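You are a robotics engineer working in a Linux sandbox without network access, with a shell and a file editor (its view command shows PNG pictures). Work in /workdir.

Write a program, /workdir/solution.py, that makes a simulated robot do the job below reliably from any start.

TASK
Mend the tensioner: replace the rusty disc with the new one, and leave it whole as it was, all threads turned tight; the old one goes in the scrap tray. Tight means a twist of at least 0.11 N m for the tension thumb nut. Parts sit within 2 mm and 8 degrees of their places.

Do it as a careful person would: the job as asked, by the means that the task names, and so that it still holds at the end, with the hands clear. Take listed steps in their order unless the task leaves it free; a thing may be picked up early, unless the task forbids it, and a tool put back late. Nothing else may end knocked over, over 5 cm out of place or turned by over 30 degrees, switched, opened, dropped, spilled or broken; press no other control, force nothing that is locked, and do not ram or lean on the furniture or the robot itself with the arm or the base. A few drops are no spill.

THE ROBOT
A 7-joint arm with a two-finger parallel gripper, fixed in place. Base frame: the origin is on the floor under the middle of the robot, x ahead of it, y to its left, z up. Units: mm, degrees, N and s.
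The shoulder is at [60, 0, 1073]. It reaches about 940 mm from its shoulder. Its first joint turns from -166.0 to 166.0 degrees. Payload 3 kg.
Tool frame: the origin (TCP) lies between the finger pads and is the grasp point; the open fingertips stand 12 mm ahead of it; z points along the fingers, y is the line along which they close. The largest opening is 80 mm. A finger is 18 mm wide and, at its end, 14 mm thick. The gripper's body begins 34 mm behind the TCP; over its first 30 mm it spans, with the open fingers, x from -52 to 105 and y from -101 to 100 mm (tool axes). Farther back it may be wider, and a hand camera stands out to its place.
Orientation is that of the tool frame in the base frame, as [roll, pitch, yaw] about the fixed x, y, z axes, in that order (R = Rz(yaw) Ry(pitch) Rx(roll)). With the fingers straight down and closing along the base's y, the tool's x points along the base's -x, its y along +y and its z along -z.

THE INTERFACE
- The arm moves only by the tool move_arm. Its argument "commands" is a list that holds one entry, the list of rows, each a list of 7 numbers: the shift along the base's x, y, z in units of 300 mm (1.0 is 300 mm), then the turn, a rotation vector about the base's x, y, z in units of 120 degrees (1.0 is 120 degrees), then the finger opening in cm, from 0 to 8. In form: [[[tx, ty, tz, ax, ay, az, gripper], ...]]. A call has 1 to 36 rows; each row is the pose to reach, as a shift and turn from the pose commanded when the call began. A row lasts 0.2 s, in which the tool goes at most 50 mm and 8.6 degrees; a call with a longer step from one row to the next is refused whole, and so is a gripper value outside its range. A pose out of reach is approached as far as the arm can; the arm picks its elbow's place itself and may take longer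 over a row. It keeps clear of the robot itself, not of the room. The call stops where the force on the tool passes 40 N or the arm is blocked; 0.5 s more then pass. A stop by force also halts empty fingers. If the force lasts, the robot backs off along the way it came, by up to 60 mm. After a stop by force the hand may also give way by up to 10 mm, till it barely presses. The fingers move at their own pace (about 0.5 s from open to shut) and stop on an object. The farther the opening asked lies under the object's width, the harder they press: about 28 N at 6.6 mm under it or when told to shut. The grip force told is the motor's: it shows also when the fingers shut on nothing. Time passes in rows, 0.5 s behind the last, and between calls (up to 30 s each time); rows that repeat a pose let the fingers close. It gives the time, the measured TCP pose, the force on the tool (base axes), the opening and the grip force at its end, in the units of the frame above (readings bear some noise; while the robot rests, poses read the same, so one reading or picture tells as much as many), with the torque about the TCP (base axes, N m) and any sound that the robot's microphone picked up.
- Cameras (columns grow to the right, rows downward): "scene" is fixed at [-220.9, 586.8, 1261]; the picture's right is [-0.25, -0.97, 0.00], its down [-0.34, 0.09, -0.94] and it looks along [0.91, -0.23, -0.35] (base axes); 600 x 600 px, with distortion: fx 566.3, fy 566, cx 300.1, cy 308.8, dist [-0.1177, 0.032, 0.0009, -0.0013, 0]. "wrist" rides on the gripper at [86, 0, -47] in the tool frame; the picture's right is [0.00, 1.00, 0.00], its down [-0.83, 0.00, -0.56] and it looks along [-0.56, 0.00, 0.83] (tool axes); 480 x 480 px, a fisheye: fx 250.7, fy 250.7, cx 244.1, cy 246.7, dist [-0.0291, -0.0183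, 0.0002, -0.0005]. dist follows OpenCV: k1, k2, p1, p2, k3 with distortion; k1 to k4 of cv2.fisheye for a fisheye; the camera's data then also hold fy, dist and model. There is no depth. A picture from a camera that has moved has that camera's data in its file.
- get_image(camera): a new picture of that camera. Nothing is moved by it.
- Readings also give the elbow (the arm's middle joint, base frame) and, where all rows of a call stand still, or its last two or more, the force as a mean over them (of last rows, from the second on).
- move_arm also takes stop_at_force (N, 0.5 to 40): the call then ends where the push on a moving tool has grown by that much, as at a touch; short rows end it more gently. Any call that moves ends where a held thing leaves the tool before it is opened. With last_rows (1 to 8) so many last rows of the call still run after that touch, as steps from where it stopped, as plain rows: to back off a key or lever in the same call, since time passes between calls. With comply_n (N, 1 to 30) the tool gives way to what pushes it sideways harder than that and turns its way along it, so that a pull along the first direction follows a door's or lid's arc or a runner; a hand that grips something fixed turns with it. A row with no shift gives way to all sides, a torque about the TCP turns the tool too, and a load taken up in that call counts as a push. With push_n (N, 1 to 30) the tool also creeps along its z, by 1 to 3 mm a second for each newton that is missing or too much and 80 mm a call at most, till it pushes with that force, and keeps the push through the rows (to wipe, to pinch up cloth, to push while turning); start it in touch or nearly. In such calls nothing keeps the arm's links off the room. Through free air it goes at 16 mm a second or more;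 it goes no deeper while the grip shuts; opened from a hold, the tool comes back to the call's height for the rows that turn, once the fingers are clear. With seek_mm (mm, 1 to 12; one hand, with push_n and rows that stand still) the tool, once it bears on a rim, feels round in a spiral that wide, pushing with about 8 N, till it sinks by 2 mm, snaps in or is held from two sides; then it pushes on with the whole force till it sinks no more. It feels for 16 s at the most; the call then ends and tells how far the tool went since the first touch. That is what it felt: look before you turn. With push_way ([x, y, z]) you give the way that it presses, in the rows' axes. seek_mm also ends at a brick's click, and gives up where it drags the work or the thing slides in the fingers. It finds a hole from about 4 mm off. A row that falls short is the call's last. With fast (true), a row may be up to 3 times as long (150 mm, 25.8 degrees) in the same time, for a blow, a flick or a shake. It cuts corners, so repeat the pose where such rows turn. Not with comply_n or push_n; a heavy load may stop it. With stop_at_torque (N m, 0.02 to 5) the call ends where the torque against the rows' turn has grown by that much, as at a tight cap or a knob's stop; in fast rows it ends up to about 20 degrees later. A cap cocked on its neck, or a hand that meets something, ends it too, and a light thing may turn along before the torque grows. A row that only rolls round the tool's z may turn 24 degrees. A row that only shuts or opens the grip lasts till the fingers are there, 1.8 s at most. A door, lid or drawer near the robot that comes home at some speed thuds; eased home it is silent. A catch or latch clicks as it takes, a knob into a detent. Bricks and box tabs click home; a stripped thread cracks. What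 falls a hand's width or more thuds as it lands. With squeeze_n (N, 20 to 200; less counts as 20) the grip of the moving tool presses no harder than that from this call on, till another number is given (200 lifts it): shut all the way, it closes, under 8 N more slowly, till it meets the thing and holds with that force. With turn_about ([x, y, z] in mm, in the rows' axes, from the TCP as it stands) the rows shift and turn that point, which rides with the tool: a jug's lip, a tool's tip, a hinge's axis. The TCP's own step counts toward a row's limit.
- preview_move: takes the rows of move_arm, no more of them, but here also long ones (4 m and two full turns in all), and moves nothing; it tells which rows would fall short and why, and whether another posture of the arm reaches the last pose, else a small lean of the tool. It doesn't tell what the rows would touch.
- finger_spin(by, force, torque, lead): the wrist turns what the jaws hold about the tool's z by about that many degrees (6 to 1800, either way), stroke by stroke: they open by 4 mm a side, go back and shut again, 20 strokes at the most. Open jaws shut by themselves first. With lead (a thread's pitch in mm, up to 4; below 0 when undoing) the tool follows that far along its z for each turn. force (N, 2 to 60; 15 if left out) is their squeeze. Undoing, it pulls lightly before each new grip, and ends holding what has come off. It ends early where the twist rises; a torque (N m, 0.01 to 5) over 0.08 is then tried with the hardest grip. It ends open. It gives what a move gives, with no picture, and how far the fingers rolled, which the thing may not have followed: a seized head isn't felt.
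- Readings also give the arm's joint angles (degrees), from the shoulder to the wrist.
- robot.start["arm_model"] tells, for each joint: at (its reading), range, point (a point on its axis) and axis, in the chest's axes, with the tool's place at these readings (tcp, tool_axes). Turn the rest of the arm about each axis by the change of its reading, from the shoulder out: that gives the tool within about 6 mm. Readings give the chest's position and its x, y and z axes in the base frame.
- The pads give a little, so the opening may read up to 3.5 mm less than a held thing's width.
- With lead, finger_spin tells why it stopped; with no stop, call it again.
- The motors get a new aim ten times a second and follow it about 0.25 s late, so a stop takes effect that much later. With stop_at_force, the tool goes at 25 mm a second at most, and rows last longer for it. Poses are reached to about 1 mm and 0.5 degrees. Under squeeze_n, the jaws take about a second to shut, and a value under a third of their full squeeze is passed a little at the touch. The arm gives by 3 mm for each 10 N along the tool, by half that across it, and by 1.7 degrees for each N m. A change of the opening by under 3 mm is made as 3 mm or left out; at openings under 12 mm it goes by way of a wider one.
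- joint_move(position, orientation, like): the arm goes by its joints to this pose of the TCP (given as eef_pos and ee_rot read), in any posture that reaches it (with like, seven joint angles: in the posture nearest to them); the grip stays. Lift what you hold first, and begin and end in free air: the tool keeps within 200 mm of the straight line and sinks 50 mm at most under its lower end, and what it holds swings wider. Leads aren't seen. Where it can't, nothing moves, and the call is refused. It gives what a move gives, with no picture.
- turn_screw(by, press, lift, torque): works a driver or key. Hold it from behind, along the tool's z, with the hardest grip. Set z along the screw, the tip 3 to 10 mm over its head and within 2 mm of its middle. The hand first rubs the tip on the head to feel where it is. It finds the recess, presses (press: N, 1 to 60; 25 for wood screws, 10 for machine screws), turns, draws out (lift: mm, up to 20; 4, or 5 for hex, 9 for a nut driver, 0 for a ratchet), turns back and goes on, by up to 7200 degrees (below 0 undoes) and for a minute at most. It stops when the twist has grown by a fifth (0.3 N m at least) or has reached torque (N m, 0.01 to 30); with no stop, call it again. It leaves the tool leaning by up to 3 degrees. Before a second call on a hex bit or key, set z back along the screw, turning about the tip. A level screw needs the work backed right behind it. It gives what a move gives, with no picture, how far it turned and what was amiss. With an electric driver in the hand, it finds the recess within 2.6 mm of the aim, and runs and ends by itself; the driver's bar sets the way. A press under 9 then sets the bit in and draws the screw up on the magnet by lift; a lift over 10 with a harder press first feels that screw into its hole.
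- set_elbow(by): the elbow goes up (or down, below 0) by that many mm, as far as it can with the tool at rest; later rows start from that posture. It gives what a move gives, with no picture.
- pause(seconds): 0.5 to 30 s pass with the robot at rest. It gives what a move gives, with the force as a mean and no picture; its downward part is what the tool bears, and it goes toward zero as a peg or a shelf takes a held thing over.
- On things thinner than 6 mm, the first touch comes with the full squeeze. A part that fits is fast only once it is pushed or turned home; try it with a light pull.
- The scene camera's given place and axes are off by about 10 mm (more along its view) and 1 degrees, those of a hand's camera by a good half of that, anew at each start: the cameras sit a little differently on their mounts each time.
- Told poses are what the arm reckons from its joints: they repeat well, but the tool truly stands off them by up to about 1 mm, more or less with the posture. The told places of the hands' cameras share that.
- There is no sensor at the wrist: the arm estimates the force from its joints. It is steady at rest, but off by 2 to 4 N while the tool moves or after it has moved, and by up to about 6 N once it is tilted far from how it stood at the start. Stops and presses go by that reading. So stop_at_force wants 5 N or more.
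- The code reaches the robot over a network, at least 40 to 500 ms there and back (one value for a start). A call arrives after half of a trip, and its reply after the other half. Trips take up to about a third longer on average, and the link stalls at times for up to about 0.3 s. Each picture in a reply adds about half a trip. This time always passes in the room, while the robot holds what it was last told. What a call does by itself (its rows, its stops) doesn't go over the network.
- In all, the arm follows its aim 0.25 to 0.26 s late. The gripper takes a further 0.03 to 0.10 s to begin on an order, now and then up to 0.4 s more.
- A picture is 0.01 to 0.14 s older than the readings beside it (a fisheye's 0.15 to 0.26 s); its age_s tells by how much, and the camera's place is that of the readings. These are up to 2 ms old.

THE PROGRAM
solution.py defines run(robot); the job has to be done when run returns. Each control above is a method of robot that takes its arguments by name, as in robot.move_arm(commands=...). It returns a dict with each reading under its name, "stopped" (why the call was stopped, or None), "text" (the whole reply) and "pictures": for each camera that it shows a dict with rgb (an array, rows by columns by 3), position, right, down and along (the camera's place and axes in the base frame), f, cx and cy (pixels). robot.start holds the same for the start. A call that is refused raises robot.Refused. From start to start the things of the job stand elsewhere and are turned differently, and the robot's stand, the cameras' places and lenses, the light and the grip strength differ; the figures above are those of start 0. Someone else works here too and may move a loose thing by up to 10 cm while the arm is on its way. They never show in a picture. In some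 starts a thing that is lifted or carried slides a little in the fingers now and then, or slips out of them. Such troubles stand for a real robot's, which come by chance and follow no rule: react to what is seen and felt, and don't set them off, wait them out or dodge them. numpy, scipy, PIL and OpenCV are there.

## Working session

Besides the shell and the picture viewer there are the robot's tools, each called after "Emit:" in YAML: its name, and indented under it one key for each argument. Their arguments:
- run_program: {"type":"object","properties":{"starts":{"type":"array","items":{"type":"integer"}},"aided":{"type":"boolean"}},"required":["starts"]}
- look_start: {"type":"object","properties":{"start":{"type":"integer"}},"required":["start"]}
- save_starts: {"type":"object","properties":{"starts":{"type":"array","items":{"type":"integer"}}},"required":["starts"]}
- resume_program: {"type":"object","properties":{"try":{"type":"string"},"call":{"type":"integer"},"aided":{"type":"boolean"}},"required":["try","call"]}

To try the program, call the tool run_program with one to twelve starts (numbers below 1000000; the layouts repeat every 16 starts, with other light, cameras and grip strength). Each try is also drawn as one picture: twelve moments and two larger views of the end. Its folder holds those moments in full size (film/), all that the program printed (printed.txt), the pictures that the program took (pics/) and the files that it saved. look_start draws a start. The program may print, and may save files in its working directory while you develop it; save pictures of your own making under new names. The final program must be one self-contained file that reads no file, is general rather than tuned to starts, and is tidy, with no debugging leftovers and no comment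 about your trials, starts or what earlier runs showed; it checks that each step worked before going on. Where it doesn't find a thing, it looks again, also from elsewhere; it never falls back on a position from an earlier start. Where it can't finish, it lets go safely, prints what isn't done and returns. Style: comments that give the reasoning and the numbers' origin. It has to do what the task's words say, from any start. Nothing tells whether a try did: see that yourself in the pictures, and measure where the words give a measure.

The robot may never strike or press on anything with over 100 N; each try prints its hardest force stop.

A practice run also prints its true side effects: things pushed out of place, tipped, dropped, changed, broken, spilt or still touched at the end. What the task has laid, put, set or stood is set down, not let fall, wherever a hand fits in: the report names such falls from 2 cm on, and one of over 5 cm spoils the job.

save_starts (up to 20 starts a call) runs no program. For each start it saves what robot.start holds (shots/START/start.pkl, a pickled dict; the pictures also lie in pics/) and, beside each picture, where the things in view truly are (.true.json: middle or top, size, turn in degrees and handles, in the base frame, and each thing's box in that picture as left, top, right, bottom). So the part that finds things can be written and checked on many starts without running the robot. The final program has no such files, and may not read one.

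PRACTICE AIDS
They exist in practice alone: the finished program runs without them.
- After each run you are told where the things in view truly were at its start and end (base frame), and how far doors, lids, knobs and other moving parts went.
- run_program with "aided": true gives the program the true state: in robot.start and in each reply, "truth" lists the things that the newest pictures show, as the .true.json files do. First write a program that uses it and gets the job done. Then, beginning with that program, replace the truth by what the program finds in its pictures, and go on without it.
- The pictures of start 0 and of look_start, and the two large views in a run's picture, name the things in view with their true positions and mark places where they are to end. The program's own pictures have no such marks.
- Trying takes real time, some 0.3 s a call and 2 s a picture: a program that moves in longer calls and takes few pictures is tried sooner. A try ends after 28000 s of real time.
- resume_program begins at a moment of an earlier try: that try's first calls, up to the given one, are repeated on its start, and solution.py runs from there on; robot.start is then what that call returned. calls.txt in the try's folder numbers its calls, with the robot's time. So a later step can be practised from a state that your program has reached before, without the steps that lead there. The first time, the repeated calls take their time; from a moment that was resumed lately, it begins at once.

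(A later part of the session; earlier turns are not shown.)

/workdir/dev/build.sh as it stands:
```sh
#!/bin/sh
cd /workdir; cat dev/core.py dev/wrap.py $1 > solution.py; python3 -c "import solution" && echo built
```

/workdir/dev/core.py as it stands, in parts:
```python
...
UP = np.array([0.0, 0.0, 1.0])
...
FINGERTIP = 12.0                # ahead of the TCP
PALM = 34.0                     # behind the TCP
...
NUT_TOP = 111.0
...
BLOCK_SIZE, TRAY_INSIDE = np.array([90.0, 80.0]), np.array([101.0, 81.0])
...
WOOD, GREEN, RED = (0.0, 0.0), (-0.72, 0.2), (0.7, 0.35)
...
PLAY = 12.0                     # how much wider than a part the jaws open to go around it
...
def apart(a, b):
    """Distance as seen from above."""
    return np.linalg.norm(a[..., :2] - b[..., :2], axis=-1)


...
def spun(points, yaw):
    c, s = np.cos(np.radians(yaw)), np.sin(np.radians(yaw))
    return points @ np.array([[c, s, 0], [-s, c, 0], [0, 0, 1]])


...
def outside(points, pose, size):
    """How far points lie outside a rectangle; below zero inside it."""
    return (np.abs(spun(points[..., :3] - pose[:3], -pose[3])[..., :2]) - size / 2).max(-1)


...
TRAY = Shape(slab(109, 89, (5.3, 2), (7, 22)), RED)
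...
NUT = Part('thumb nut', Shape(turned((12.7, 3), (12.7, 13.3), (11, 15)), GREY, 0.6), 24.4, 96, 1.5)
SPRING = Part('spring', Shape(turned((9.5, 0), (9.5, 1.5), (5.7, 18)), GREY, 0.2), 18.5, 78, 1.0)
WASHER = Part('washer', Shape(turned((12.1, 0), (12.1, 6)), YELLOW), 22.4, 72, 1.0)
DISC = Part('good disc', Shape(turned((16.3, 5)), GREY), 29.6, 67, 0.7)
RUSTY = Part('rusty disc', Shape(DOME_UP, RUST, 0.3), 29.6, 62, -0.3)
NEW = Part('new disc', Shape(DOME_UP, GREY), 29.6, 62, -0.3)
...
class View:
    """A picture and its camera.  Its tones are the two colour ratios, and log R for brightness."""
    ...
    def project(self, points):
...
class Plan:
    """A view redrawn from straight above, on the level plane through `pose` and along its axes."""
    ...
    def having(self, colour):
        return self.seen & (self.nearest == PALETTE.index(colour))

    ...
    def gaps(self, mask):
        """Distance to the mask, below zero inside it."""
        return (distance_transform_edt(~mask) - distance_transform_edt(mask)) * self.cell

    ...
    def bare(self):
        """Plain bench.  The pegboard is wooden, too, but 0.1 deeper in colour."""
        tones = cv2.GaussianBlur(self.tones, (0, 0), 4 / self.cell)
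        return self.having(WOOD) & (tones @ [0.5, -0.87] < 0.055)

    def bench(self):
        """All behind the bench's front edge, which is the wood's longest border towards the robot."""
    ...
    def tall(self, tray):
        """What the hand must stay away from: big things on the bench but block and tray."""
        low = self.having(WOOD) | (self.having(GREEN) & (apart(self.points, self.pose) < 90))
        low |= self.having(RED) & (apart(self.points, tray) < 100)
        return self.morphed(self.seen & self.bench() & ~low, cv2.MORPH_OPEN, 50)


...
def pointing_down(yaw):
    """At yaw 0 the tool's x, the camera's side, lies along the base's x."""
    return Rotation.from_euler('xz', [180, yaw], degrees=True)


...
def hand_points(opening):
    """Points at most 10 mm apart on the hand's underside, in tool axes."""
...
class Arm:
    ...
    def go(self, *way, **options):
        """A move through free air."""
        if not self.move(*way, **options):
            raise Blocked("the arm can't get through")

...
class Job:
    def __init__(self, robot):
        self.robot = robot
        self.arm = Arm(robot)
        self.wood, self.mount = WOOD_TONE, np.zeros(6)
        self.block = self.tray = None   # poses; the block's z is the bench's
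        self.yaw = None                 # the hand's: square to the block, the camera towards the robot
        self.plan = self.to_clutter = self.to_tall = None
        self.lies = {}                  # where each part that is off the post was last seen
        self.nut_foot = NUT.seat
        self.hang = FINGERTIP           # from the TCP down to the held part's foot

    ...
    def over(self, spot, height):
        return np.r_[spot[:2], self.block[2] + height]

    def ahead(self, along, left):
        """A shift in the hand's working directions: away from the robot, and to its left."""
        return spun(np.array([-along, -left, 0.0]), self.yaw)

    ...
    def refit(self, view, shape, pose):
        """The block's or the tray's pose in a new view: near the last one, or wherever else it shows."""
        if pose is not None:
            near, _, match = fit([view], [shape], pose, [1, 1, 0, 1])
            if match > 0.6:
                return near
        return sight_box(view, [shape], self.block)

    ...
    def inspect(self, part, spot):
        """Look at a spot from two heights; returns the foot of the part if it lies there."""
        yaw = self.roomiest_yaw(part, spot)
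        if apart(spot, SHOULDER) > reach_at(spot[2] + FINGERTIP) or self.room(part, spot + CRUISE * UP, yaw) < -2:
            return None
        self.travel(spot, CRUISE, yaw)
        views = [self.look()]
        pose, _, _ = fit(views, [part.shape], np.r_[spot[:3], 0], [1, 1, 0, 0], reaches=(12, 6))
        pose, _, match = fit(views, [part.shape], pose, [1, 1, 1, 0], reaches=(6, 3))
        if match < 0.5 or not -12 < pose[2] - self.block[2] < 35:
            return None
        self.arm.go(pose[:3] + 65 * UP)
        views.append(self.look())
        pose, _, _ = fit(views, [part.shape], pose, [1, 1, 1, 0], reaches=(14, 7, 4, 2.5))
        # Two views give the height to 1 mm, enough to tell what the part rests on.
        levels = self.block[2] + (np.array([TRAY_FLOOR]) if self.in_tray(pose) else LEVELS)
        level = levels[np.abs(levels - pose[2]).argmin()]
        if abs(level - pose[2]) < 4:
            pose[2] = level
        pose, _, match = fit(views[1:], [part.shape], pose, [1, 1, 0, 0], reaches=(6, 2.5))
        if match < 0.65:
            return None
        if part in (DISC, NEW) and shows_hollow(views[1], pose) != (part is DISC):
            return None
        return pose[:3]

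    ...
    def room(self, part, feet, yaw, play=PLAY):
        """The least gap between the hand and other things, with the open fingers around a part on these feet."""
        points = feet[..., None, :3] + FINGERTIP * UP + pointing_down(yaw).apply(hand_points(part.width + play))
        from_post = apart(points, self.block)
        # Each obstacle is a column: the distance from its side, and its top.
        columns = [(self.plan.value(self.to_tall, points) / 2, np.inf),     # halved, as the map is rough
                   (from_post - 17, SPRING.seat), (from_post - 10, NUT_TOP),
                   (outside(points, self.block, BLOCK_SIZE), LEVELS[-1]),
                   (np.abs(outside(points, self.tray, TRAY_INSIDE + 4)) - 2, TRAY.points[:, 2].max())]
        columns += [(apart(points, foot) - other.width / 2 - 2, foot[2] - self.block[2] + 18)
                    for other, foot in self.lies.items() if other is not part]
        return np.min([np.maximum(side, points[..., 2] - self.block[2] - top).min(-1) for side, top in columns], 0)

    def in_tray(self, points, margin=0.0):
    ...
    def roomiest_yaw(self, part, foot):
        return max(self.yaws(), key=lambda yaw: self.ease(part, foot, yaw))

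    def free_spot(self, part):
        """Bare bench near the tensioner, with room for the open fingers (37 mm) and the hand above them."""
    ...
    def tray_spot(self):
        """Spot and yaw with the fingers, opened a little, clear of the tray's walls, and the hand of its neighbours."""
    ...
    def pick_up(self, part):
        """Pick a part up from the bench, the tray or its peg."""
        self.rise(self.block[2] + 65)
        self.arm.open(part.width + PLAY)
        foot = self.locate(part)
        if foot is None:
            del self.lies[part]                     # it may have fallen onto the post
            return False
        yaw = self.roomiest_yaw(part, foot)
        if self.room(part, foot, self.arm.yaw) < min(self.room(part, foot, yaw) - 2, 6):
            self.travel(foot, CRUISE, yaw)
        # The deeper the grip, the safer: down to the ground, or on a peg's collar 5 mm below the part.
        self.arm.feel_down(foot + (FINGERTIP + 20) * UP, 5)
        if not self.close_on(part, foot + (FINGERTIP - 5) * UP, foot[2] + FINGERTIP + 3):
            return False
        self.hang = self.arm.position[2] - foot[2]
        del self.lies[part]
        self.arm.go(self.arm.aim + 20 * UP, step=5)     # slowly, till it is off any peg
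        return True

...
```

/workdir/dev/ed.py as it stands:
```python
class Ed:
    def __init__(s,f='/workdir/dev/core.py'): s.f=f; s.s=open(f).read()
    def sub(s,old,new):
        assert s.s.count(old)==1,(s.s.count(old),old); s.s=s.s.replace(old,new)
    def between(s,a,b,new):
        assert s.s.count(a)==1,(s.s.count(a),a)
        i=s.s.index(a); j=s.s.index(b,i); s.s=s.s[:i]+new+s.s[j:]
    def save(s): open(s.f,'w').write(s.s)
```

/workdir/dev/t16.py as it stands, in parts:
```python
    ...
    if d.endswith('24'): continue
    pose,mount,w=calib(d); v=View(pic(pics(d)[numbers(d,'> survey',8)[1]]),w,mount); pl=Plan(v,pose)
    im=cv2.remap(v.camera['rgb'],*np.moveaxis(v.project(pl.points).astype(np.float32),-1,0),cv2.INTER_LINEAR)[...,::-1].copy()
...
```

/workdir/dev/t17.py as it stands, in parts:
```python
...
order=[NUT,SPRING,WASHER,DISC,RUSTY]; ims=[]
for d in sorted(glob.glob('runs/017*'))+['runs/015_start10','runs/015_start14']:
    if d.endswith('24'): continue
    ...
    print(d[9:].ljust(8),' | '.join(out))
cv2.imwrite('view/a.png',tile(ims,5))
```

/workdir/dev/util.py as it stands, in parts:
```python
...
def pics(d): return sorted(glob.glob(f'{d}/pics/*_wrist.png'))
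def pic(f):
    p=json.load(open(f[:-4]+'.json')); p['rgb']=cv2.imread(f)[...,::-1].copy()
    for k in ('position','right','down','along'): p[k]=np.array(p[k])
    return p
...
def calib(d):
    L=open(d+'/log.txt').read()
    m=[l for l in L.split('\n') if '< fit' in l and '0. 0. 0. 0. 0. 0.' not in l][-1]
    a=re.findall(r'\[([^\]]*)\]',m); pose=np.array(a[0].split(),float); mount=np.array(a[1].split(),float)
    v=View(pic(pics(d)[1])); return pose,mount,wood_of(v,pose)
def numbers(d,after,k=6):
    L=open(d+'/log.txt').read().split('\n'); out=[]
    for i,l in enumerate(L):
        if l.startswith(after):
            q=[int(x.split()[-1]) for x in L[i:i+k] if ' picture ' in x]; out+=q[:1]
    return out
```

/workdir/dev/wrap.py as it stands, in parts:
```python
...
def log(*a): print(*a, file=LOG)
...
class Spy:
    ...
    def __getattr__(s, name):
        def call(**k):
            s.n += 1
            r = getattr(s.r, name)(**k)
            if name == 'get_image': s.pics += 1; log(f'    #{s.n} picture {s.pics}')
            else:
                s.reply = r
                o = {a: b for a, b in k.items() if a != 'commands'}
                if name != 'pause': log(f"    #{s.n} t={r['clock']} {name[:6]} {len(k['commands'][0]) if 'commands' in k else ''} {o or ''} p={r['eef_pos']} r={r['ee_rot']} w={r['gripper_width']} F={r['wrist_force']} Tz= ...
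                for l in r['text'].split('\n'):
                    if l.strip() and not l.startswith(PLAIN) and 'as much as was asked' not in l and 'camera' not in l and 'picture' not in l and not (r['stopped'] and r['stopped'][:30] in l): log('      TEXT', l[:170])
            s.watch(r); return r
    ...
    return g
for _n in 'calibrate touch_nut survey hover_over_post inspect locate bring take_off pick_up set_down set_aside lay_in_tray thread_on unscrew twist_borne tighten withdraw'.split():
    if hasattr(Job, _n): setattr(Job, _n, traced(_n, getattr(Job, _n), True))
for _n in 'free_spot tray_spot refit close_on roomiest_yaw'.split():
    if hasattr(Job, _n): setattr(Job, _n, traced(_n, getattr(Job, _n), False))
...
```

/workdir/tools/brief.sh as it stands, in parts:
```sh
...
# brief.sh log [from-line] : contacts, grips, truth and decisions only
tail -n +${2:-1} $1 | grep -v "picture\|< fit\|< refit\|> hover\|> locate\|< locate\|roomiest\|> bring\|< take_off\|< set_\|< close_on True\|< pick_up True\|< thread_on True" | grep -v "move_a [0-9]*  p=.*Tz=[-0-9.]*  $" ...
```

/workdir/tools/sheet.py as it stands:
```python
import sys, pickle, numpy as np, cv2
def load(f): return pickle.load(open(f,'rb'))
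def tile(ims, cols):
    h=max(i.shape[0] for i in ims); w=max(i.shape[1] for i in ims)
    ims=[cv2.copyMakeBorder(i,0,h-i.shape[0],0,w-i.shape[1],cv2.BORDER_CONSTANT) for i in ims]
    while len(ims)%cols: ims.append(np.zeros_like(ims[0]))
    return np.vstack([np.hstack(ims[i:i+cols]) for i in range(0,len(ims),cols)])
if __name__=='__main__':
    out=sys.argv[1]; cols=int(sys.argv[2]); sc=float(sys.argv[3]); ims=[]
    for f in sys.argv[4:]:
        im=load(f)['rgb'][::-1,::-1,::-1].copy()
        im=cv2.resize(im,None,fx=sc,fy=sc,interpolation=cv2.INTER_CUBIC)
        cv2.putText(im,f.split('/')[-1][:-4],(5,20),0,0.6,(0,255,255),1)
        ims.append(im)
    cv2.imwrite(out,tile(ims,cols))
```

```bash
cd /workdir; python3 - <<'E'
import sys; sys.path.insert(0,'dev')
from ed import Ed
e=Ed()
e.sub('''        self.arm.go(pose[:3] + 65 * UP)
''','''        self.arm.go(self.over(pose, NUT_TOP - PALM + 6))        # as low as the hand still passes over the post
''')
e.sub('''                    for other, foot in self.lies.items() if other is not part]
        return np.min(''','''                    for other, foot in self.lies.items() if other is not part]
        columns += [(apart(points, bump) - 5, bump[2] - self.block[2]) for bump in self.bumps]
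        return np.min(''')
e.sub('''        self.nut_foot = NUT.seat
        self.hang''','''        self.bumps = []                 # where fingertips have met something that isn't on the map
        self.nut_foot = NUT.seat
        self.hang''')
e.sub('''foot[2] + FINGERTIP + 3):
            return False
        self.hang = self.arm.position[2] - foot[2]
''','''foot[2] + FINGERTIP + 3):
            tips = np.outer([1, -1], [0, (part.width + PLAY) / 2 + 7, 0]) + FINGERTIP * UP
            self.bumps += list(self.arm.position + self.arm.facing.apply(tips))
            return False
        self.hang, self.bumps = self.arm.position[2] - foot[2], []
''')
e.save()
w=Ed('dev/wrap.py')
w.sub("'free_spot tray_spot refit close_on roomiest_yaw'","'free_spot tray_spot refit close_on'")
w.sub("thread_on unscrew","thread_on leave_on_post unscrew")
w.sub("""and 'camera' not in l""","""and 'camera' not in l and 'stops so far' not in l""")
w.save()
E
cat > dev/x_drop.py <<'E'

# ---------------------------------------------------------------- practice only: let parts slip at random
RATE = 0.012
JOB = []
_init = Job.__init__
def _keep(self, robot): _init(self, robot); JOB.append(self)
Job.__init__ = _keep
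class Clumsy:
    def __init__(s, robot):
        s.r = robot; s.start = robot.start; s.Refused = robot.Refused
        s.rng = np.random.default_rng(int(robot.start['pictures']['wrist']['rgb'].sum()))
    def __getattr__(s, name): return getattr(s.r, name)
    def move_arm(s, commands, **k):
        arm = JOB[0].arm; rows = [list(r) for r in commands[0]]
        if arm.held and 'squeeze_n' not in k and 'push_n' not in k and arm.position[2] > 0:
            hits = np.flatnonzero(s.rng.random(len(rows)) < RATE * (0.15 if k else 1))
            if len(hits) and np.abs(rows[-1][:3]).max() > 0.01:
                n = hits[0]; rows = rows[:n + 2]; shut = rows[0][6]
                for r in rows[n:]: r[6] = (arm.width + 7) / 10
                log('      DROP', arm.held.name, 'near', arm.aim + 300 * np.array(rows[n][:3]) - JOB[0].block[:3])
                s.r.move_arm(commands=[rows])
                s.r.pause(seconds=0.5)
                r = dict(s.r.move_arm(commands=[[[0] * 6 + [shut]] * 3])); r['stopped'] = 'the held thing left the tool'
                return r
        return s.r.move_arm(commands=commands, **k)
_real = real_run
def real_run(robot): _real(Clumsy(robot))
E
cat > dev/t18.py <<'E'
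from util import *
ims=[]
for d in sorted(glob.glob('runs/017*'))+['runs/015_start10','runs/015_start14']:
    if d.endswith('24'): continue
    t=time.time()
    pose,mount,w=calib(d); v=View(pic(pics(d)[numbers(d,'> survey',8)[0]]),w,mount)
    j=Job.__new__(Job); j.block=pose; j.lies={}; j.bumps=[]; j.yaw=225.; j.tray=j.refit(v,TRAY,None)
    j.plan=pl=Plan(v,pose); j.to_clutter=pl.gaps(~pl.bare()); j.to_tall=pl.gaps(pl.tall(j.tray))
    im=cv2.remap(v.camera['rgb'],*np.moveaxis(v.project(pl.points).astype(np.float32),-1,0),cv2.INTER_LINEAR)[...,::-1].copy()
    im[j.to_tall<0,2]=200; im[~pl.bench(),0]=200
    px=lambda p:tuple(((spun(p[:3]-pose[:3],-pose[3])[:2]+440)/2).astype(int))
    j.lies[NEW]=pose[:3]+j.ahead(-40,122)+20*UP; ny=j.roomiest_yaw(NEW,j.lies[NEW])
    for part in NUT,SPRING,WASHER,DISC: j.lies[part]=j.free_spot(part); cv2.circle(im,px(j.lies[part]),7,(0,255,255),1)
    s,yaw=j.tray_spot()
    for p in pointing_down(yaw).apply(hand_points(36.6))+s: im[px(p)[::-1]]=(255,255,0)
    print(d[9:],'new',ny,j.room(NEW,j.lies[NEW],ny).round(1),'tray',yaw,j.room(RUSTY,s,yaw,7).round(1),spun(s-j.tray[:3],-j.tray[3]).round(),[(j.roomiest_yaw(p,f),j.room(p,f,225).round()) for p,f in j.lies.items() if j.roomiest_yaw(p,f)!=225],round(time.time()-t,1))
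    if np.cos(np.radians(pose[3]+45))<0: im=im[::-1,::-1]
    im=im[::-1][110:340].copy(); cv2.putText(im,d[14:],(5,20),0,.6,(0,255,255),1); ims.append(im)
cv2.imwrite('view/a.png',tile(ims,4))
E
export OMP_NUM_THREADS=1 OPENBLAS_NUM_THREADS=1; python3 dev/t18.py | sed 's/np.float64//g'
```

```text
start16 new 225.0 12.0 tray 180.0 8.3 [0. 0. 4.] [((240.0), (10.0)), ((210.0), (7.0)), ((285.0), (8.0)), ((210.0), (10.0))] 2.8
start17 new 225.0 12.0 tray 255.0 7.6 [3. 0. 4.] [((240.0), (9.0)), ((210.0), (7.0)), ((285.0), (9.0)), ((210.0), (10.0))] 2.2
start18 new 225.0 12.0 tray 240.0 8.1 [0. 0. 4.] [((210.0), (9.0)), ((240.0), (9.0)), ((210.0), (9.0))] 2.7
start19 new 225.0 12.0 tray 255.0 5.0 [12. -9.  4.] [((210.0), (9.0))] 2.5
start22 new 225.0 12.0 tray 270.0 4.0 [12. -0.  4.] [((240.0), (11.0)), ((210.0), (9.0))] 2.2
start25 new 225.0 12.0 tray 270.0 10.0 [0. 0. 4.] [((240.0), (9.0))] 2.5
start27 new 225.0 12.0 tray 210.0 8.0 [0. 0. 4.] [((285.0), (9.0)), ((150.0), (6.0)), ((240.0), (8.0))] 2.9
start28 new 225.0 12.0 tray 165.0 6.0 [0. 0. 4.] [((240.0), (9.0)), ((210.0), (9.0)), ((270.0), (9.0)), ((255.0), (11.0))] 2.8
start31 new 225.0 12.0 tray 270.0 9.1 [0. 0. 4.] [((210.0), (10.0)), ((210.0), (7.0)), ((210.0), (10.0))] 2.7
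start5 new 225.0 12.0 tray 165.0 7.1 [0. 0. 4.] [] 2.8
start7 new 225.0 12.0 tray 165.0 9.5 [0. 0. 4.] [((210.0), (9.0)), ((210.0), (9.0))] 2.7
start10 new 225.0 12.0 tray 165.0 8.7 [0. 0. 4.] [] 2.6
start14 new 225.0 12.0 tray 270.0 5.6 [15.  6.  4.] [((240.0), (8.0)), ((210.0), (9.0))] 2.5
```

View /workdir/view/a.png

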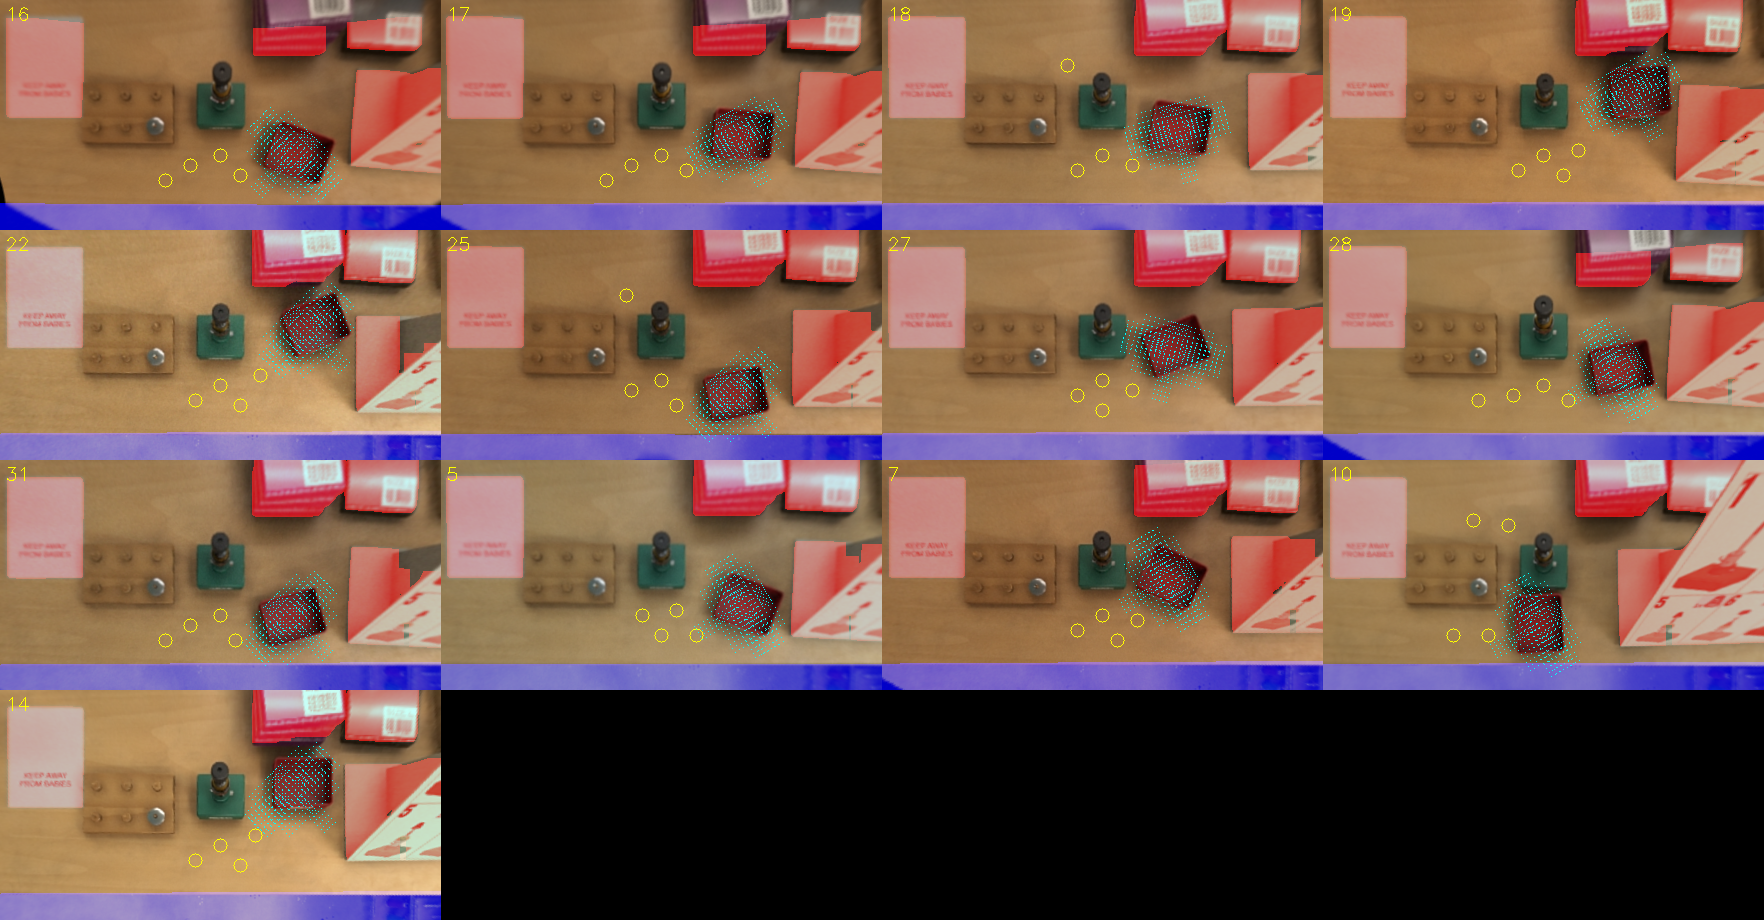

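```bash
cd /workdir; python3 - <<'E'
import sys; sys.path.insert(0,'dev')
from ed import Ed
e=Ed()
e.sub("low |= self.having(RED) & (apart(self.points, tray) < 100)","low |= self.having(RED) & (outside(self.points, tray, TRAY_INSIDE) < 16)")
e.sub('''12 mm of room are plenty, and''','''7 mm of room are plenty, and''')
e.sub("self.room(part, feet, yaw, play), 12)","self.room(part, feet, yaw, play), 7)")
e.sub("apart(spots, other) - 10)","apart(spots, other) - 17)")
e.sub("self.room(part, spots[best], self.yaw) > 8:","self.room(part, spots[best], self.yaw) > 7:")
e.sub("min(self.room(part, foot, yaw) - 2, 6)","min(self.room(part, foot, yaw) - 2, 3)")
e.sub("points) / 2, np.inf),     # halved, as the map is rough","points) / 2.5, np.inf),       # marked down, as the map is rough")
e.save()
E
dev/build.sh dev/x_drop.py; python3 -m pyflakes dev/core.py 2>&1 | head
```

```text
built
python3.13: No module named pyflakes
```

Emit:
run_program:
  starts: [24,22,19,28,16,26,30,20,21,23,29,25]
  aided: true

```text
start 24: the program ran to its end; ended at 1090 s after 469 calls; force stops 0; side effects: none; picture: runs/018_start24/film.png
truly, at the start (base frame, mm): disc middle [391.0, 705.0, 842.0], turned -45.0 degrees; disc middle [506.0, 647.0, 889.0], turned -45.0 degrees; release washer middle [506.0, 647.0, 895.0], turned -45.0 degrees; beehive spring middle [506.0, 647.0, 907.0], turned -45.0 degrees; tension thumb nut middle [506.0, 647.0, 923.0], turned -45.0 degrees; rusty disc middle [506.0, 647.0, 884.0], turned -45.0 degrees; scrap tray top [566.0, 525.0, 824.0], turned -47.0 degrees
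truly, at the end (base frame, mm): disc middle [506.0, 647.0, 884.0], turned -45.0 degrees; disc middle [505.0, 647.0, 889.0], turned -44.0 degrees; release washer middle [506.0, 647.0, 895.0], turned -45.0 degrees; beehive spring middle [505.0, 646.0, 907.0], turned -45.0 degrees; tension thumb nut middle [505.0, 647.0, 923.0], turned 148.0 degrees; rusty disc middle [568.0, 526.0, 826.0], turned -45.0 degrees; scrap tray top [566.0, 525.0, 824.0], turned -47.0 degrees; tensioner block middle [505.0, 647.0, 874.0], turned -44.0 degrees; scrap tray middle [566.0, 525.0, 832.0], turned -47.0 degrees; pegboard middle [371.0, 767.0, 833.0], turned -45.0 degrees; belt pack middle [742.0, 700.0, 875.0], turned -39.0 degrees; belt pack middle [742.0, 700.0, 853.0], turned -42.0 degrees; belt pack middle [742.0, 700.0, 831.0], turned -45.0 degrees; polythene tube middle [318.0, 955.0, 820.0], its own corners [[194.0, 937.0, 820.0], [301.0, 831.0, 820.0], [442.0, 972.0, 820.0], [336.0, 1078.0, 820.0]], 100% lying open; belt pack middle [870.0, 573.0, 831.0], turned -49.0 degrees
The thumb nut slipped out of the fingers.
The rusty disc slipped out of the fingers.
Done: the new disc is in, the nut is tight and the rusty disc lies in the tray.

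start 22: the program ran to its end; ended at 27 s after 16 calls; force stops 0; side effects: none; picture: runs/018_start22/film.png
truly, at the start (base frame, mm): disc middle [320.0, 634.0, 842.0], turned -45.0 degrees; disc middle [435.0, 576.0, 889.0], turned -45.0 degrees; release washer middle [435.0, 576.0, 895.0], turned -45.0 degrees; beehive spring middle [435.0, 576.0, 907.0], turned -45.0 degrees; tension thumb nut middle [435.0, 576.0, 923.0], turned -45.0 degrees; rusty disc middle [435.0, 576.0, 884.0], turned -45.0 degrees; scrap tray top [579.0, 464.0, 824.0], turned -24.0 degrees; tensioner block middle [435.0, 576.0, 874.0], turned -45.0 degrees; scrap tray middle [579.0, 464.0, 832.0], turned -24.0 degrees
truly, at the end (base frame, mm): disc middle [320.0, 634.0, 842.0], turned -45.0 degrees; disc middle [435.0, 576.0, 889.0], turned -45.0 degrees; release washer middle [435.0, 576.0, 895.0], turned -45.0 degrees; beehive spring middle [435.0, 576.0, 907.0], turned -45.0 degrees; tension thumb nut middle [435.0, 576.0, 923.0], turned -45.0 degrees; rusty disc middle [435.0, 576.0, 884.0], turned -45.0 degrees
Stopped: the arm can't get through.  Not done: find the tensioner; find the new disc and the scrap tray; take off the thumb nut; take off the spring; take off the washer; take off the good disc; lay the rusty disc in the scrap tray; fit the new disc; fit the good disc; fit the washer; fit the spring; screw the thumb nut on tight.

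start 19: the program ran to its end; ended at 916 s after 405 calls; force stops 0; side effects: none; picture: runs/018_start19/film.png
truly, at the start (base frame, mm): disc middle [426.0, 528.0, 842.0], turned -45.0 degrees; disc middle [541.0, 470.0, 889.0], turned -45.0 degrees; release washer middle [541.0, 470.0, 895.0], turned -45.0 degrees; beehive spring middle [541.0, 470.0, 907.0], turned -45.0 degrees; tension thumb nut middle [541.0, 470.0, 923.0], turned -45.0 degrees; rusty disc middle [541.0, 470.0, 884.0], turned -45.0 degrees; scrap tray top [689.0, 361.0, 824.0], turned -41.0 degrees
truly, at the end (base frame, mm): disc middle [541.0, 470.0, 884.0], turned -45.0 degrees; disc middle [541.0, 470.0, 889.0], turned -45.0 degrees; release washer middle [541.0, 470.0, 895.0], turned -45.0 degrees; beehive spring middle [542.0, 470.0, 907.0], turned -45.0 degrees; tension thumb nut middle [541.0, 470.0, 923.0], turned -66.0 degrees; rusty disc middle [685.0, 371.0, 826.0], turned -44.0 degrees; scrap tray top [690.0, 361.0, 824.0], turned -41.0 degrees; tensioner block middle [541.0, 470.0, 874.0], turned -45.0 degrees; pegboard middle [407.0, 590.0, 833.0], turned -45.0 degrees; scrap tray middle [690.0, 361.0, 832.0], turned -41.0 degrees; belt pack middle [778.0, 523.0, 875.0], turned -39.0 degrees; belt pack middle [778.0, 523.0, 853.0], turned -42.0 degrees; belt pack middle [778.0, 523.0, 831.0], turned -45.0 degrees; polythene tube middle [354.0, 778.0, 820.0], its own corners [[230.0, 760.0, 820.0], [336.0, 654.0, 820.0], [477.0, 795.0, 820.0], [371.0, 902.0, 820.0]], 100% lying open; belt pack middle [905.0, 396.0, 831.0], turned -49.0 degrees
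The thumb nut slipped out of the fingers.
The good disc slipped out of the fingers.
The good disc slipped out of the fingers.
Done: the new disc is in, the nut is tight and the rusty disc lies in the tray.

start 28: the program ran to its end; ended at 947 s after 379 calls; force stops 0; side effects: none; picture: runs/018_start28/film.png
truly, at the start (base frame, mm): disc middle [462.0, 634.0, 842.0], turned -45.0 degrees; disc middle [576.0, 576.0, 889.0], turned -45.0 degrees; release washer middle [576.0, 576.0, 895.0], turned -45.0 degrees; beehive spring middle [576.0, 576.0, 907.0], turned -45.0 degrees; tension thumb nut middle [576.0, 576.0, 923.0], turned -45.0 degrees; rusty disc middle [576.0, 576.0, 884.0], turned -45.0 degrees; scrap tray top [637.0, 429.0, 824.0], turned -35.0 degrees
truly, at the end (base frame, mm): disc middle [576.0, 576.0, 884.0], turned -46.0 degrees; disc middle [576.0, 576.0, 889.0], turned -46.0 degrees; release washer middle [576.0, 576.0, 895.0], turned -46.0 degrees; beehive spring middle [576.0, 575.0, 907.0], turned -46.0 degrees; tension thumb nut middle [576.0, 576.0, 923.0], turned -71.0 degrees; rusty disc middle [638.0, 429.0, 826.0], turned -43.0 degrees; scrap tray top [638.0, 430.0, 824.0], turned -35.0 degrees; tensioner block middle [576.0, 576.0, 874.0], turned -46.0 degrees; scrap tray middle [638.0, 430.0, 832.0], turned -35.0 degrees; pegboard middle [442.0, 697.0, 833.0], turned -45.0 degrees; belt pack middle [813.0, 629.0, 875.0], turned -39.0 degrees; belt pack middle [813.0, 629.0, 853.0], turned -42.0 degrees; belt pack middle [813.0, 629.0, 831.0], turned -45.0 degrees; polythene tube middle [389.0, 884.0, 820.0], its own corners [[265.0, 866.0, 820.0], [371.0, 760.0, 820.0], [513.0, 902.0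, 820.0], [407.0, 1008.0, 820.0]], 100% lying open; belt pack middle [940.0, 502.0, 831.0], turned -49.0 degrees
The rusty disc slipped out of the fingers.
The washer slipped out of the fingers.
The washer slipped out of the fingers.
Done: the new disc is in, the nut is tight and the rusty disc lies in the tray.

start 16: the program ran to its end; ended at 859 s after 412 calls; force stops 0; side effects: none; picture: runs/018_start16/film.png
truly, at the start (base frame, mm): disc middle [426.0, 670.0, 842.0], turned -45.0 degrees; disc middle [541.0, 612.0, 889.0], turned -45.0 degrees; release washer middle [541.0, 612.0, 895.0], turned -45.0 degrees; beehive spring middle [541.0, 612.0, 907.0], turned -45.0 degrees; tension thumb nut middle [541.0, 612.0, 923.0], turned -45.0 degrees; rusty disc middle [541.0, 612.0, 884.0], turned -45.0 degrees; scrap tray top [581.0, 445.0, 824.0], turned -65.0 degrees; scrap tray middle [581.0, 445.0, 832.0], turned -65.0 degrees
truly, at the end (base frame, mm): disc middle [426.0, 670.0, 842.0], turned -45.0 degrees; disc middle [323.0, 634.0, 822.0], turned -42.0 degrees; release washer middle [471.0, 484.0, 823.0], turned -45.0 degrees; beehive spring middle [422.0, 576.0, 829.0], turned -45.0 degrees; tension thumb nut middle [478.0, 548.0, 827.0], turned -45.0 degrees; rusty disc middle [541.0, 612.0, 884.0], turned -45.0 degrees; scrap tray top [581.0, 445.0, 824.0], turned -65.0 degrees; tensioner block middle [541.0, 612.0, 874.0], turned -45.0 degrees; scrap tray middle [581.0, 445.0, 832.0], turned -65.0 degrees; pegboard middle [407.0, 732.0, 833.0], turned -45.0 degrees; belt pack middle [778.0, 665.0, 875.0], turned -39.0 degrees; belt pack middle [778.0, 665.0, 853.0], turned -42.0 degrees; belt pack middle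 [778.0, 665.0, 831.0], turned -45.0 degrees; polythene tube middle [354.0, 919.0, 820.0], its own corners [[230.0, 902.0, 820.0], [336.0, 795.0, 820.0], [477.0, 937.0, 820.0], [371.0, 1043.0, 820.0]], 100% lying open; belt pack middle [905.0, 537.0, 831.0], turned -49.0 degrees
The good disc slipped out of the fingers.
Stopped: the good disc can't be found right side up, or won't go where it should.  Not done: take off the good disc; lay the rusty disc in the scrap tray; fit the new disc; fit the good disc; fit the washer; fit the spring; screw the thumb nut on tight.

start 26: the program ran to its end; ended at 1293 s after 583 calls; force stops 0; side effects: none; picture: runs/018_start26/film.png
truly, at the start (base frame, mm): disc middle [462.0, 493.0, 842.0], turned -45.0 degrees; disc middle [576.0, 435.0, 889.0], turned -45.0 degrees; release washer middle [576.0, 435.0, 895.0], turned -45.0 degrees; beehive spring middle [576.0, 435.0, 907.0], turned -45.0 degrees; tension thumb nut middle [576.0, 435.0, 923.0], turned -45.0 degrees; rusty disc middle [576.0, 435.0, 884.0], turned -45.0 degrees; scrap tray top [494.0, 363.0, 824.0], turned -132.0 degrees; tensioner leaflet middle [795.0, 147.0, 953.0], turned -43.0 degrees
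truly, at the end (base frame, mm): disc middle [576.0, 435.0, 884.0], turned -45.0 degrees; disc middle [576.0, 435.0, 889.0], turned -48.0 degrees; release washer middle [576.0, 435.0, 895.0], turned -46.0 degrees; beehive spring middle [576.0, 435.0, 907.0], turned -46.0 degrees; tension thumb nut middle [542.0, 428.0, 853.0], turned -97.0 degrees; rusty disc middle [493.0, 363.0, 826.0], turned -45.0 degrees; scrap tray top [493.0, 363.0, 824.0], turned -132.0 degrees; tensioner block middle [576.0, 435.0, 874.0], turned -45.0 degrees; scrap tray middle [493.0, 363.0, 832.0], turned -132.0 degrees; pegboard middle [442.0, 555.0, 833.0], turned -45.0 degrees; belt pack middle [813.0, 488.0, 875.0], turned -39.0 degrees; belt pack middle [813.0, 488.0, 853.0], turned -42.0 degrees; belt pack middle [813.0, 488.0, 831.0], turned -45.0 degrees; tensioner leaflet middle [795.0, 147.0, 953.0], turned -43.0 degrees; polythene tube middle [389.0, 742.0, 820.0], its own corners [[265.0, 725.0, 820.0], [371.0, 619.0, 820.0], [513.0, 760.0, 820.0], [407.0, 866.0, 820.0]], 100% lying open; belt pack middle [940.0, 361.0, 831.0], turned -49.0 degrees
The spring slipped out of the fingers.
The good disc slipped out of the fingers.
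The spring slipped out of the fingers.
The thumb nut slipped out of the fingers.
Stopped: the thumb nut can't be found right side up, or won't go where it should.  Not done: screw the thumb nut on tight.

start 30: the program ran to its end; ended at 917 s after 479 calls; force stops 0; side effects: none; picture: runs/018_start30/film.png
truly, at the start (base frame, mm): disc middle [497.0, 528.0, 842.0], turned -45.0 degrees; disc middle [612.0, 470.0, 889.0], turned -45.0 degrees; release washer middle [612.0, 470.0, 895.0], turned -45.0 degrees; beehive spring middle [612.0, 470.0, 907.0], turned -45.0 degrees; tension thumb nut middle [612.0, 470.0, 923.0], turned -45.0 degrees; rusty disc middle [612.0, 470.0, 884.0], turned -45.0 degrees; scrap tray top [740.0, 379.0, 824.0], turned -45.0 degrees
truly, at the end (base frame, mm): 
The thumb nut slipped out of the fingers.
The spring slipped out of the fingers.
The washer slipped out of the fingers.
The washer slipped out of the fingers.
The good disc slipped out of the fingers.
Stopped: the good disc can't be found right side up, or won't go where it should.  Not done: take off the good disc; lay the rusty disc in the scrap tray; fit the new disc; fit the good disc; fit the washer; fit the spring; screw the thumb nut on tight.

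start 20: the program ran to its end; ended at 740 s after 359 calls; force stops 0; side effects: tension disc rusty was dropped, not set down; picture: runs/018_start20/film.png
truly, at the start (base frame, mm): disc middle [462.0, 564.0, 842.0], turned -45.0 degrees; disc middle [576.0, 506.0, 889.0], turned -45.0 degrees; release washer middle [576.0, 506.0, 895.0], turned -45.0 degrees; beehive spring middle [576.0, 506.0, 907.0], turned -45.0 degrees; tension thumb nut middle [576.0, 506.0, 923.0], turned -45.0 degrees; rusty disc middle [576.0, 506.0, 884.0], turned -45.0 degrees; scrap tray top [685.0, 406.0, 824.0], turned -71.0 degrees
truly, at the end (base frame, mm): disc middle [462.0, 564.0, 842.0], turned -45.0 degrees; disc middle [505.0, 379.0, 822.0], turned -61.0 degrees; release washer middle [449.0, 478.0, 823.0], turned -45.0 degrees; beehive spring middle [562.0, 407.0, 829.0], turned -45.0 degrees; tension thumb nut middle [512.0, 442.0, 827.0], turned -45.0 degrees; rusty disc middle [691.0, 314.0, 822.0], turned 135.0 degrees; scrap tray top [685.0, 406.0, 824.0], turned -71.0 degrees; tensioner block middle [576.0, 505.0, 874.0], turned -45.0 degrees; scrap tray middle [685.0, 406.0, 832.0], turned -71.0 degrees; pegboard middle [442.0, 626.0, 833.0], turned -45.0 degrees; belt pack middle [813.0, 559.0, 875.0], turned -39.0 degrees; belt pack middle [813.0, 559.0, 853.0], turned -42.0 degrees; belt pack middle [813.0, 559.0, 831.0], turned -45.0 degrees; polythene tube middle [389.0, 813.0, 820.0], its own corners [[265.0, 795.0, 820.0], [371.0, 689.0, 820.0], [513.0, 831.0, 820.0], [407.0, 937.0, 820.0]], 100% lying open; belt pack middle [940.0, 431.0, 831.0], turned -49.0 degrees
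The good disc slipped out of the fingers.
The rusty disc slipped out of the fingers.
Stopped: the rusty disc can't be found right side up, or won't go where it should.  Not done: lay the rusty disc in the scrap tray; fit the new disc; fit the good disc; fit the washer; fit the spring; screw the thumb nut on tight.

start 21: the program ran to its end; ended at 790 s after 388 calls; force stops 0; side effects: none; picture: runs/018_start21/film.png
truly, at the start (base frame, mm): disc middle [426.0, 599.0, 842.0], turned -45.0 degrees; disc middle [541.0, 541.0, 889.0], turned -45.0 degrees; release washer middle [541.0, 541.0, 895.0], turned -45.0 degrees; beehive spring middle [541.0, 541.0, 907.0], turned -45.0 degrees; tension thumb nut middle [541.0, 541.0, 923.0], turned -45.0 degrees; rusty disc middle [541.0, 541.0, 884.0], turned -45.0 degrees; scrap tray top [605.0, 372.0, 824.0], turned -66.0 degrees; pegboard middle [407.0, 661.0, 833.0], turned -45.0 degrees; tensioner block middle [541.0, 541.0, 874.0], turned -45.0 degrees
truly, at the end (base frame, mm): disc middle [426.0, 599.0, 842.0], turned -45.0 degrees; disc middle [541.0, 541.0, 889.0], turned -45.0 degrees; release washer middle [541.0, 541.0, 895.0], turned -45.0 degrees; beehive spring middle [474.0, 588.0, 828.0], turned -119.0 degrees; tension thumb nut middle [477.0, 477.0, 827.0], turned -45.0 degrees; rusty disc middle [541.0, 541.0, 884.0], turned -45.0 degrees; scrap tray top [605.0, 372.0, 824.0], turned -66.0 degrees; tensioner block middle [541.0, 541.0, 874.0], turned -45.0 degrees; scrap tray middle [605.0, 372.0, 832.0], turned -66.0 degrees; pegboard middle [407.0, 661.0, 833.0], turned -45.0 degrees; belt pack middle [778.0, 594.0, 875.0], turned -39.0 degrees; belt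 pack middle [778.0, 594.0, 853.0], turned -42.0 degrees; belt pack middle [778.0, 594.0, 831.0], turned -45.0 degrees; polythene tube middle [354.0, 849.0, 820.0], its own corners [[230.0, 831.0, 820.0], [336.0, 725.0, 820.0], [477.0, 866.0, 820.0], [371.0, 972.0, 820.0]], 100% lying open; belt pack middle [905.0, 467.0, 831.0], turned -49.0 degrees
The spring slipped out of the fingers.
Stopped: the spring can't be found right side up, or won't go where it should.  Not done: take off the spring; take off the washer; take off the good disc; lay the rusty disc in the scrap tray; fit the new disc; fit the good disc; fit the washer; fit the spring; screw the thumb nut on tight.

start 23: the program ran to its end; ended at 944 s after 352 calls; force stops 0; side effects: none; picture: runs/018_start23/film.png
truly, at the start (base frame, mm): disc middle [391.0, 634.0, 842.0], turned -45.0 degrees; disc middle [506.0, 576.0, 889.0], turned -45.0 degrees; release washer middle [506.0, 576.0, 895.0], turned -45.0 degrees; beehive spring middle [506.0, 576.0, 907.0], turned -45.0 degrees; tension thumb nut middle [506.0, 576.0, 923.0], turned -45.0 degrees; rusty disc middle [506.0, 576.0, 884.0], turned -45.0 degrees; scrap tray top [584.0, 469.0, 824.0], turned -71.0 degrees; scrap tray middle [584.0, 469.0, 832.0], turned -71.0 degrees; tensioner leaflet middle [816.0, 226.0, 953.0], turned -45.0 degrees
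truly, at the end (base frame, mm): disc middle [506.0, 575.0, 884.0], turned -46.0 degrees; disc middle [506.0, 575.0, 889.0], turned -47.0 degrees; release washer middle [506.0, 575.0, 895.0], turned -46.0 degrees; beehive spring middle [507.0, 575.0, 907.0], turned -46.0 degrees; tension thumb nut middle [506.0, 576.0, 923.0], turned -69.0 degrees; rusty disc middle [587.0, 469.0, 826.0], turned -45.0 degrees; scrap tray top [585.0, 469.0, 824.0], turned -71.0 degrees; tensioner block middle [506.0, 576.0, 874.0], turned -46.0 degrees; scrap tray middle [585.0, 469.0, 832.0], turned -71.0 degrees; pegboard middle [371.0, 697.0, 833.0], turned -45.0 degrees; belt pack middle [742.0, 629.0, 875.0], turned -39.0 degrees; belt pack middle [742.0, 629.0, 853.0], turned -42.0 degrees; belt pack middle [742.0, 629.0, 831.0], turned -45.0 degrees; polythene tube middle [318.0, 884.0, 820.0], its own corners [[194.0, 866.0, 820.0], [301.0, 760.0, 820.0], [442.0, 902.0, 820.0], [336.0, 1008.0, 820.0]], 100% lying open; belt pack middle [870.0, 502.0, 831.0], turned -49.0 degrees
The good disc slipped out of the fingers.
Done: the new disc is in, the nut is tight and the rusty disc lies in the tray.

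start 29: the program ran to its end; ended at 847 s after 355 calls; force stops 0; side effects: none; picture: runs/018_start29/film.png
truly, at the start (base frame, mm): disc middle [391.0, 705.0, 842.0], turned -45.0 degrees; disc middle [506.0, 647.0, 889.0], turned -45.0 degrees; release washer middle [506.0, 647.0, 895.0], turned -45.0 degrees; beehive spring middle [506.0, 647.0, 907.0], turned -45.0 degrees; tension thumb nut middle [506.0, 647.0, 923.0], turned -45.0 degrees; rusty disc middle [506.0, 647.0, 884.0], turned -45.0 degrees; scrap tray top [599.0, 473.0, 824.0], turned -50.0 degrees
truly, at the end (base frame, mm): disc middle [391.0, 705.0, 842.0], turned -45.0 degrees; disc middle [505.0, 647.0, 889.0], turned -45.0 degrees; release washer middle [505.0, 647.0, 895.0], turned -45.0 degrees; beehive spring middle [501.0, 511.0, 828.0], turned 116.0 degrees; tension thumb nut middle [441.0, 580.0, 827.0], turned 168.0 degrees; rusty disc middle [505.0, 647.0, 884.0], turned -45.0 degrees; scrap tray top [599.0, 473.0, 824.0], turned -50.0 degrees; tensioner block middle [505.0, 647.0, 874.0], turned -45.0 degrees; pegboard middle [371.0, 767.0, 833.0], turned -45.0 degrees; scrap tray middle [599.0, 473.0, 832.0], turned -50.0 degrees; belt pack middle [742.0, 700.0, 875.0], turned -39.0 degrees; belt pack middle [742.0, 700.0, 853.0], turned -42.0 degrees; belt pack middle [742.0, 700.0, 831.0], turned -45.0 degrees; polythene tube middle [318.0, 955.0, 820.0], its own corners [[194.0, 937.0, 820.0], [301.0, 831.0, 820.0], [442.0, 972.0, 820.0], [336.0, 1078.0, 820.0]], 100% lying open; belt pack middle [870.0, 573.0, 831.0], turned -49.0 degrees
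The thumb nut slipped out of the fingers.
The spring slipped out of the fingers.
Stopped: the spring can't be found right side up, or won't go where it should.  Not done: take off the spring; take off the washer; take off the good disc; lay the rusty disc in the scrap tray; fit the new disc; fit the good disc; fit the washer; fit the spring; screw the thumb nut on tight.

start 25: the program ran to its end; ended at 777 s after 432 calls; force stops 0; side effects: none; picture: runs/018_start25/film.png
truly, at the start (base frame, mm): disc middle [391.0, 493.0, 842.0], turned -45.0 degrees; disc middle [506.0, 435.0, 889.0], turned -45.0 degrees; release washer middle [506.0, 435.0, 895.0], turned -45.0 degrees; beehive spring middle [506.0, 435.0, 907.0], turned -45.0 degrees; tension thumb nut middle [506.0, 435.0, 923.0], turned -45.0 degrees; rusty disc middle [506.0, 435.0, 884.0], turned -45.0 degrees; scrap tray top [528.0, 256.0, 824.0], turned -33.0 degrees; pegboard middle [371.0, 555.0, 833.0], turned -45.0 degrees; polythene tube middle [318.0, 742.0, 820.0], its own corners [[194.0, 725.0, 820.0], [301.0, 619.0, 820.0], [442.0, 760.0, 820.0], [336.0, 866.0, 820.0]], 100% lying open
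truly, at the end (base frame, mm): 
The spring slipped out of the fingers.
Stopped: the spring can't be found right side up, or won't go where it should.  Not done: take off the spring; take off the washer; take off the good disc; lay the rusty disc in the scrap tray; fit the new disc; fit the good disc; fit the washer; fit the spring; screw the thumb nut on tight.
```

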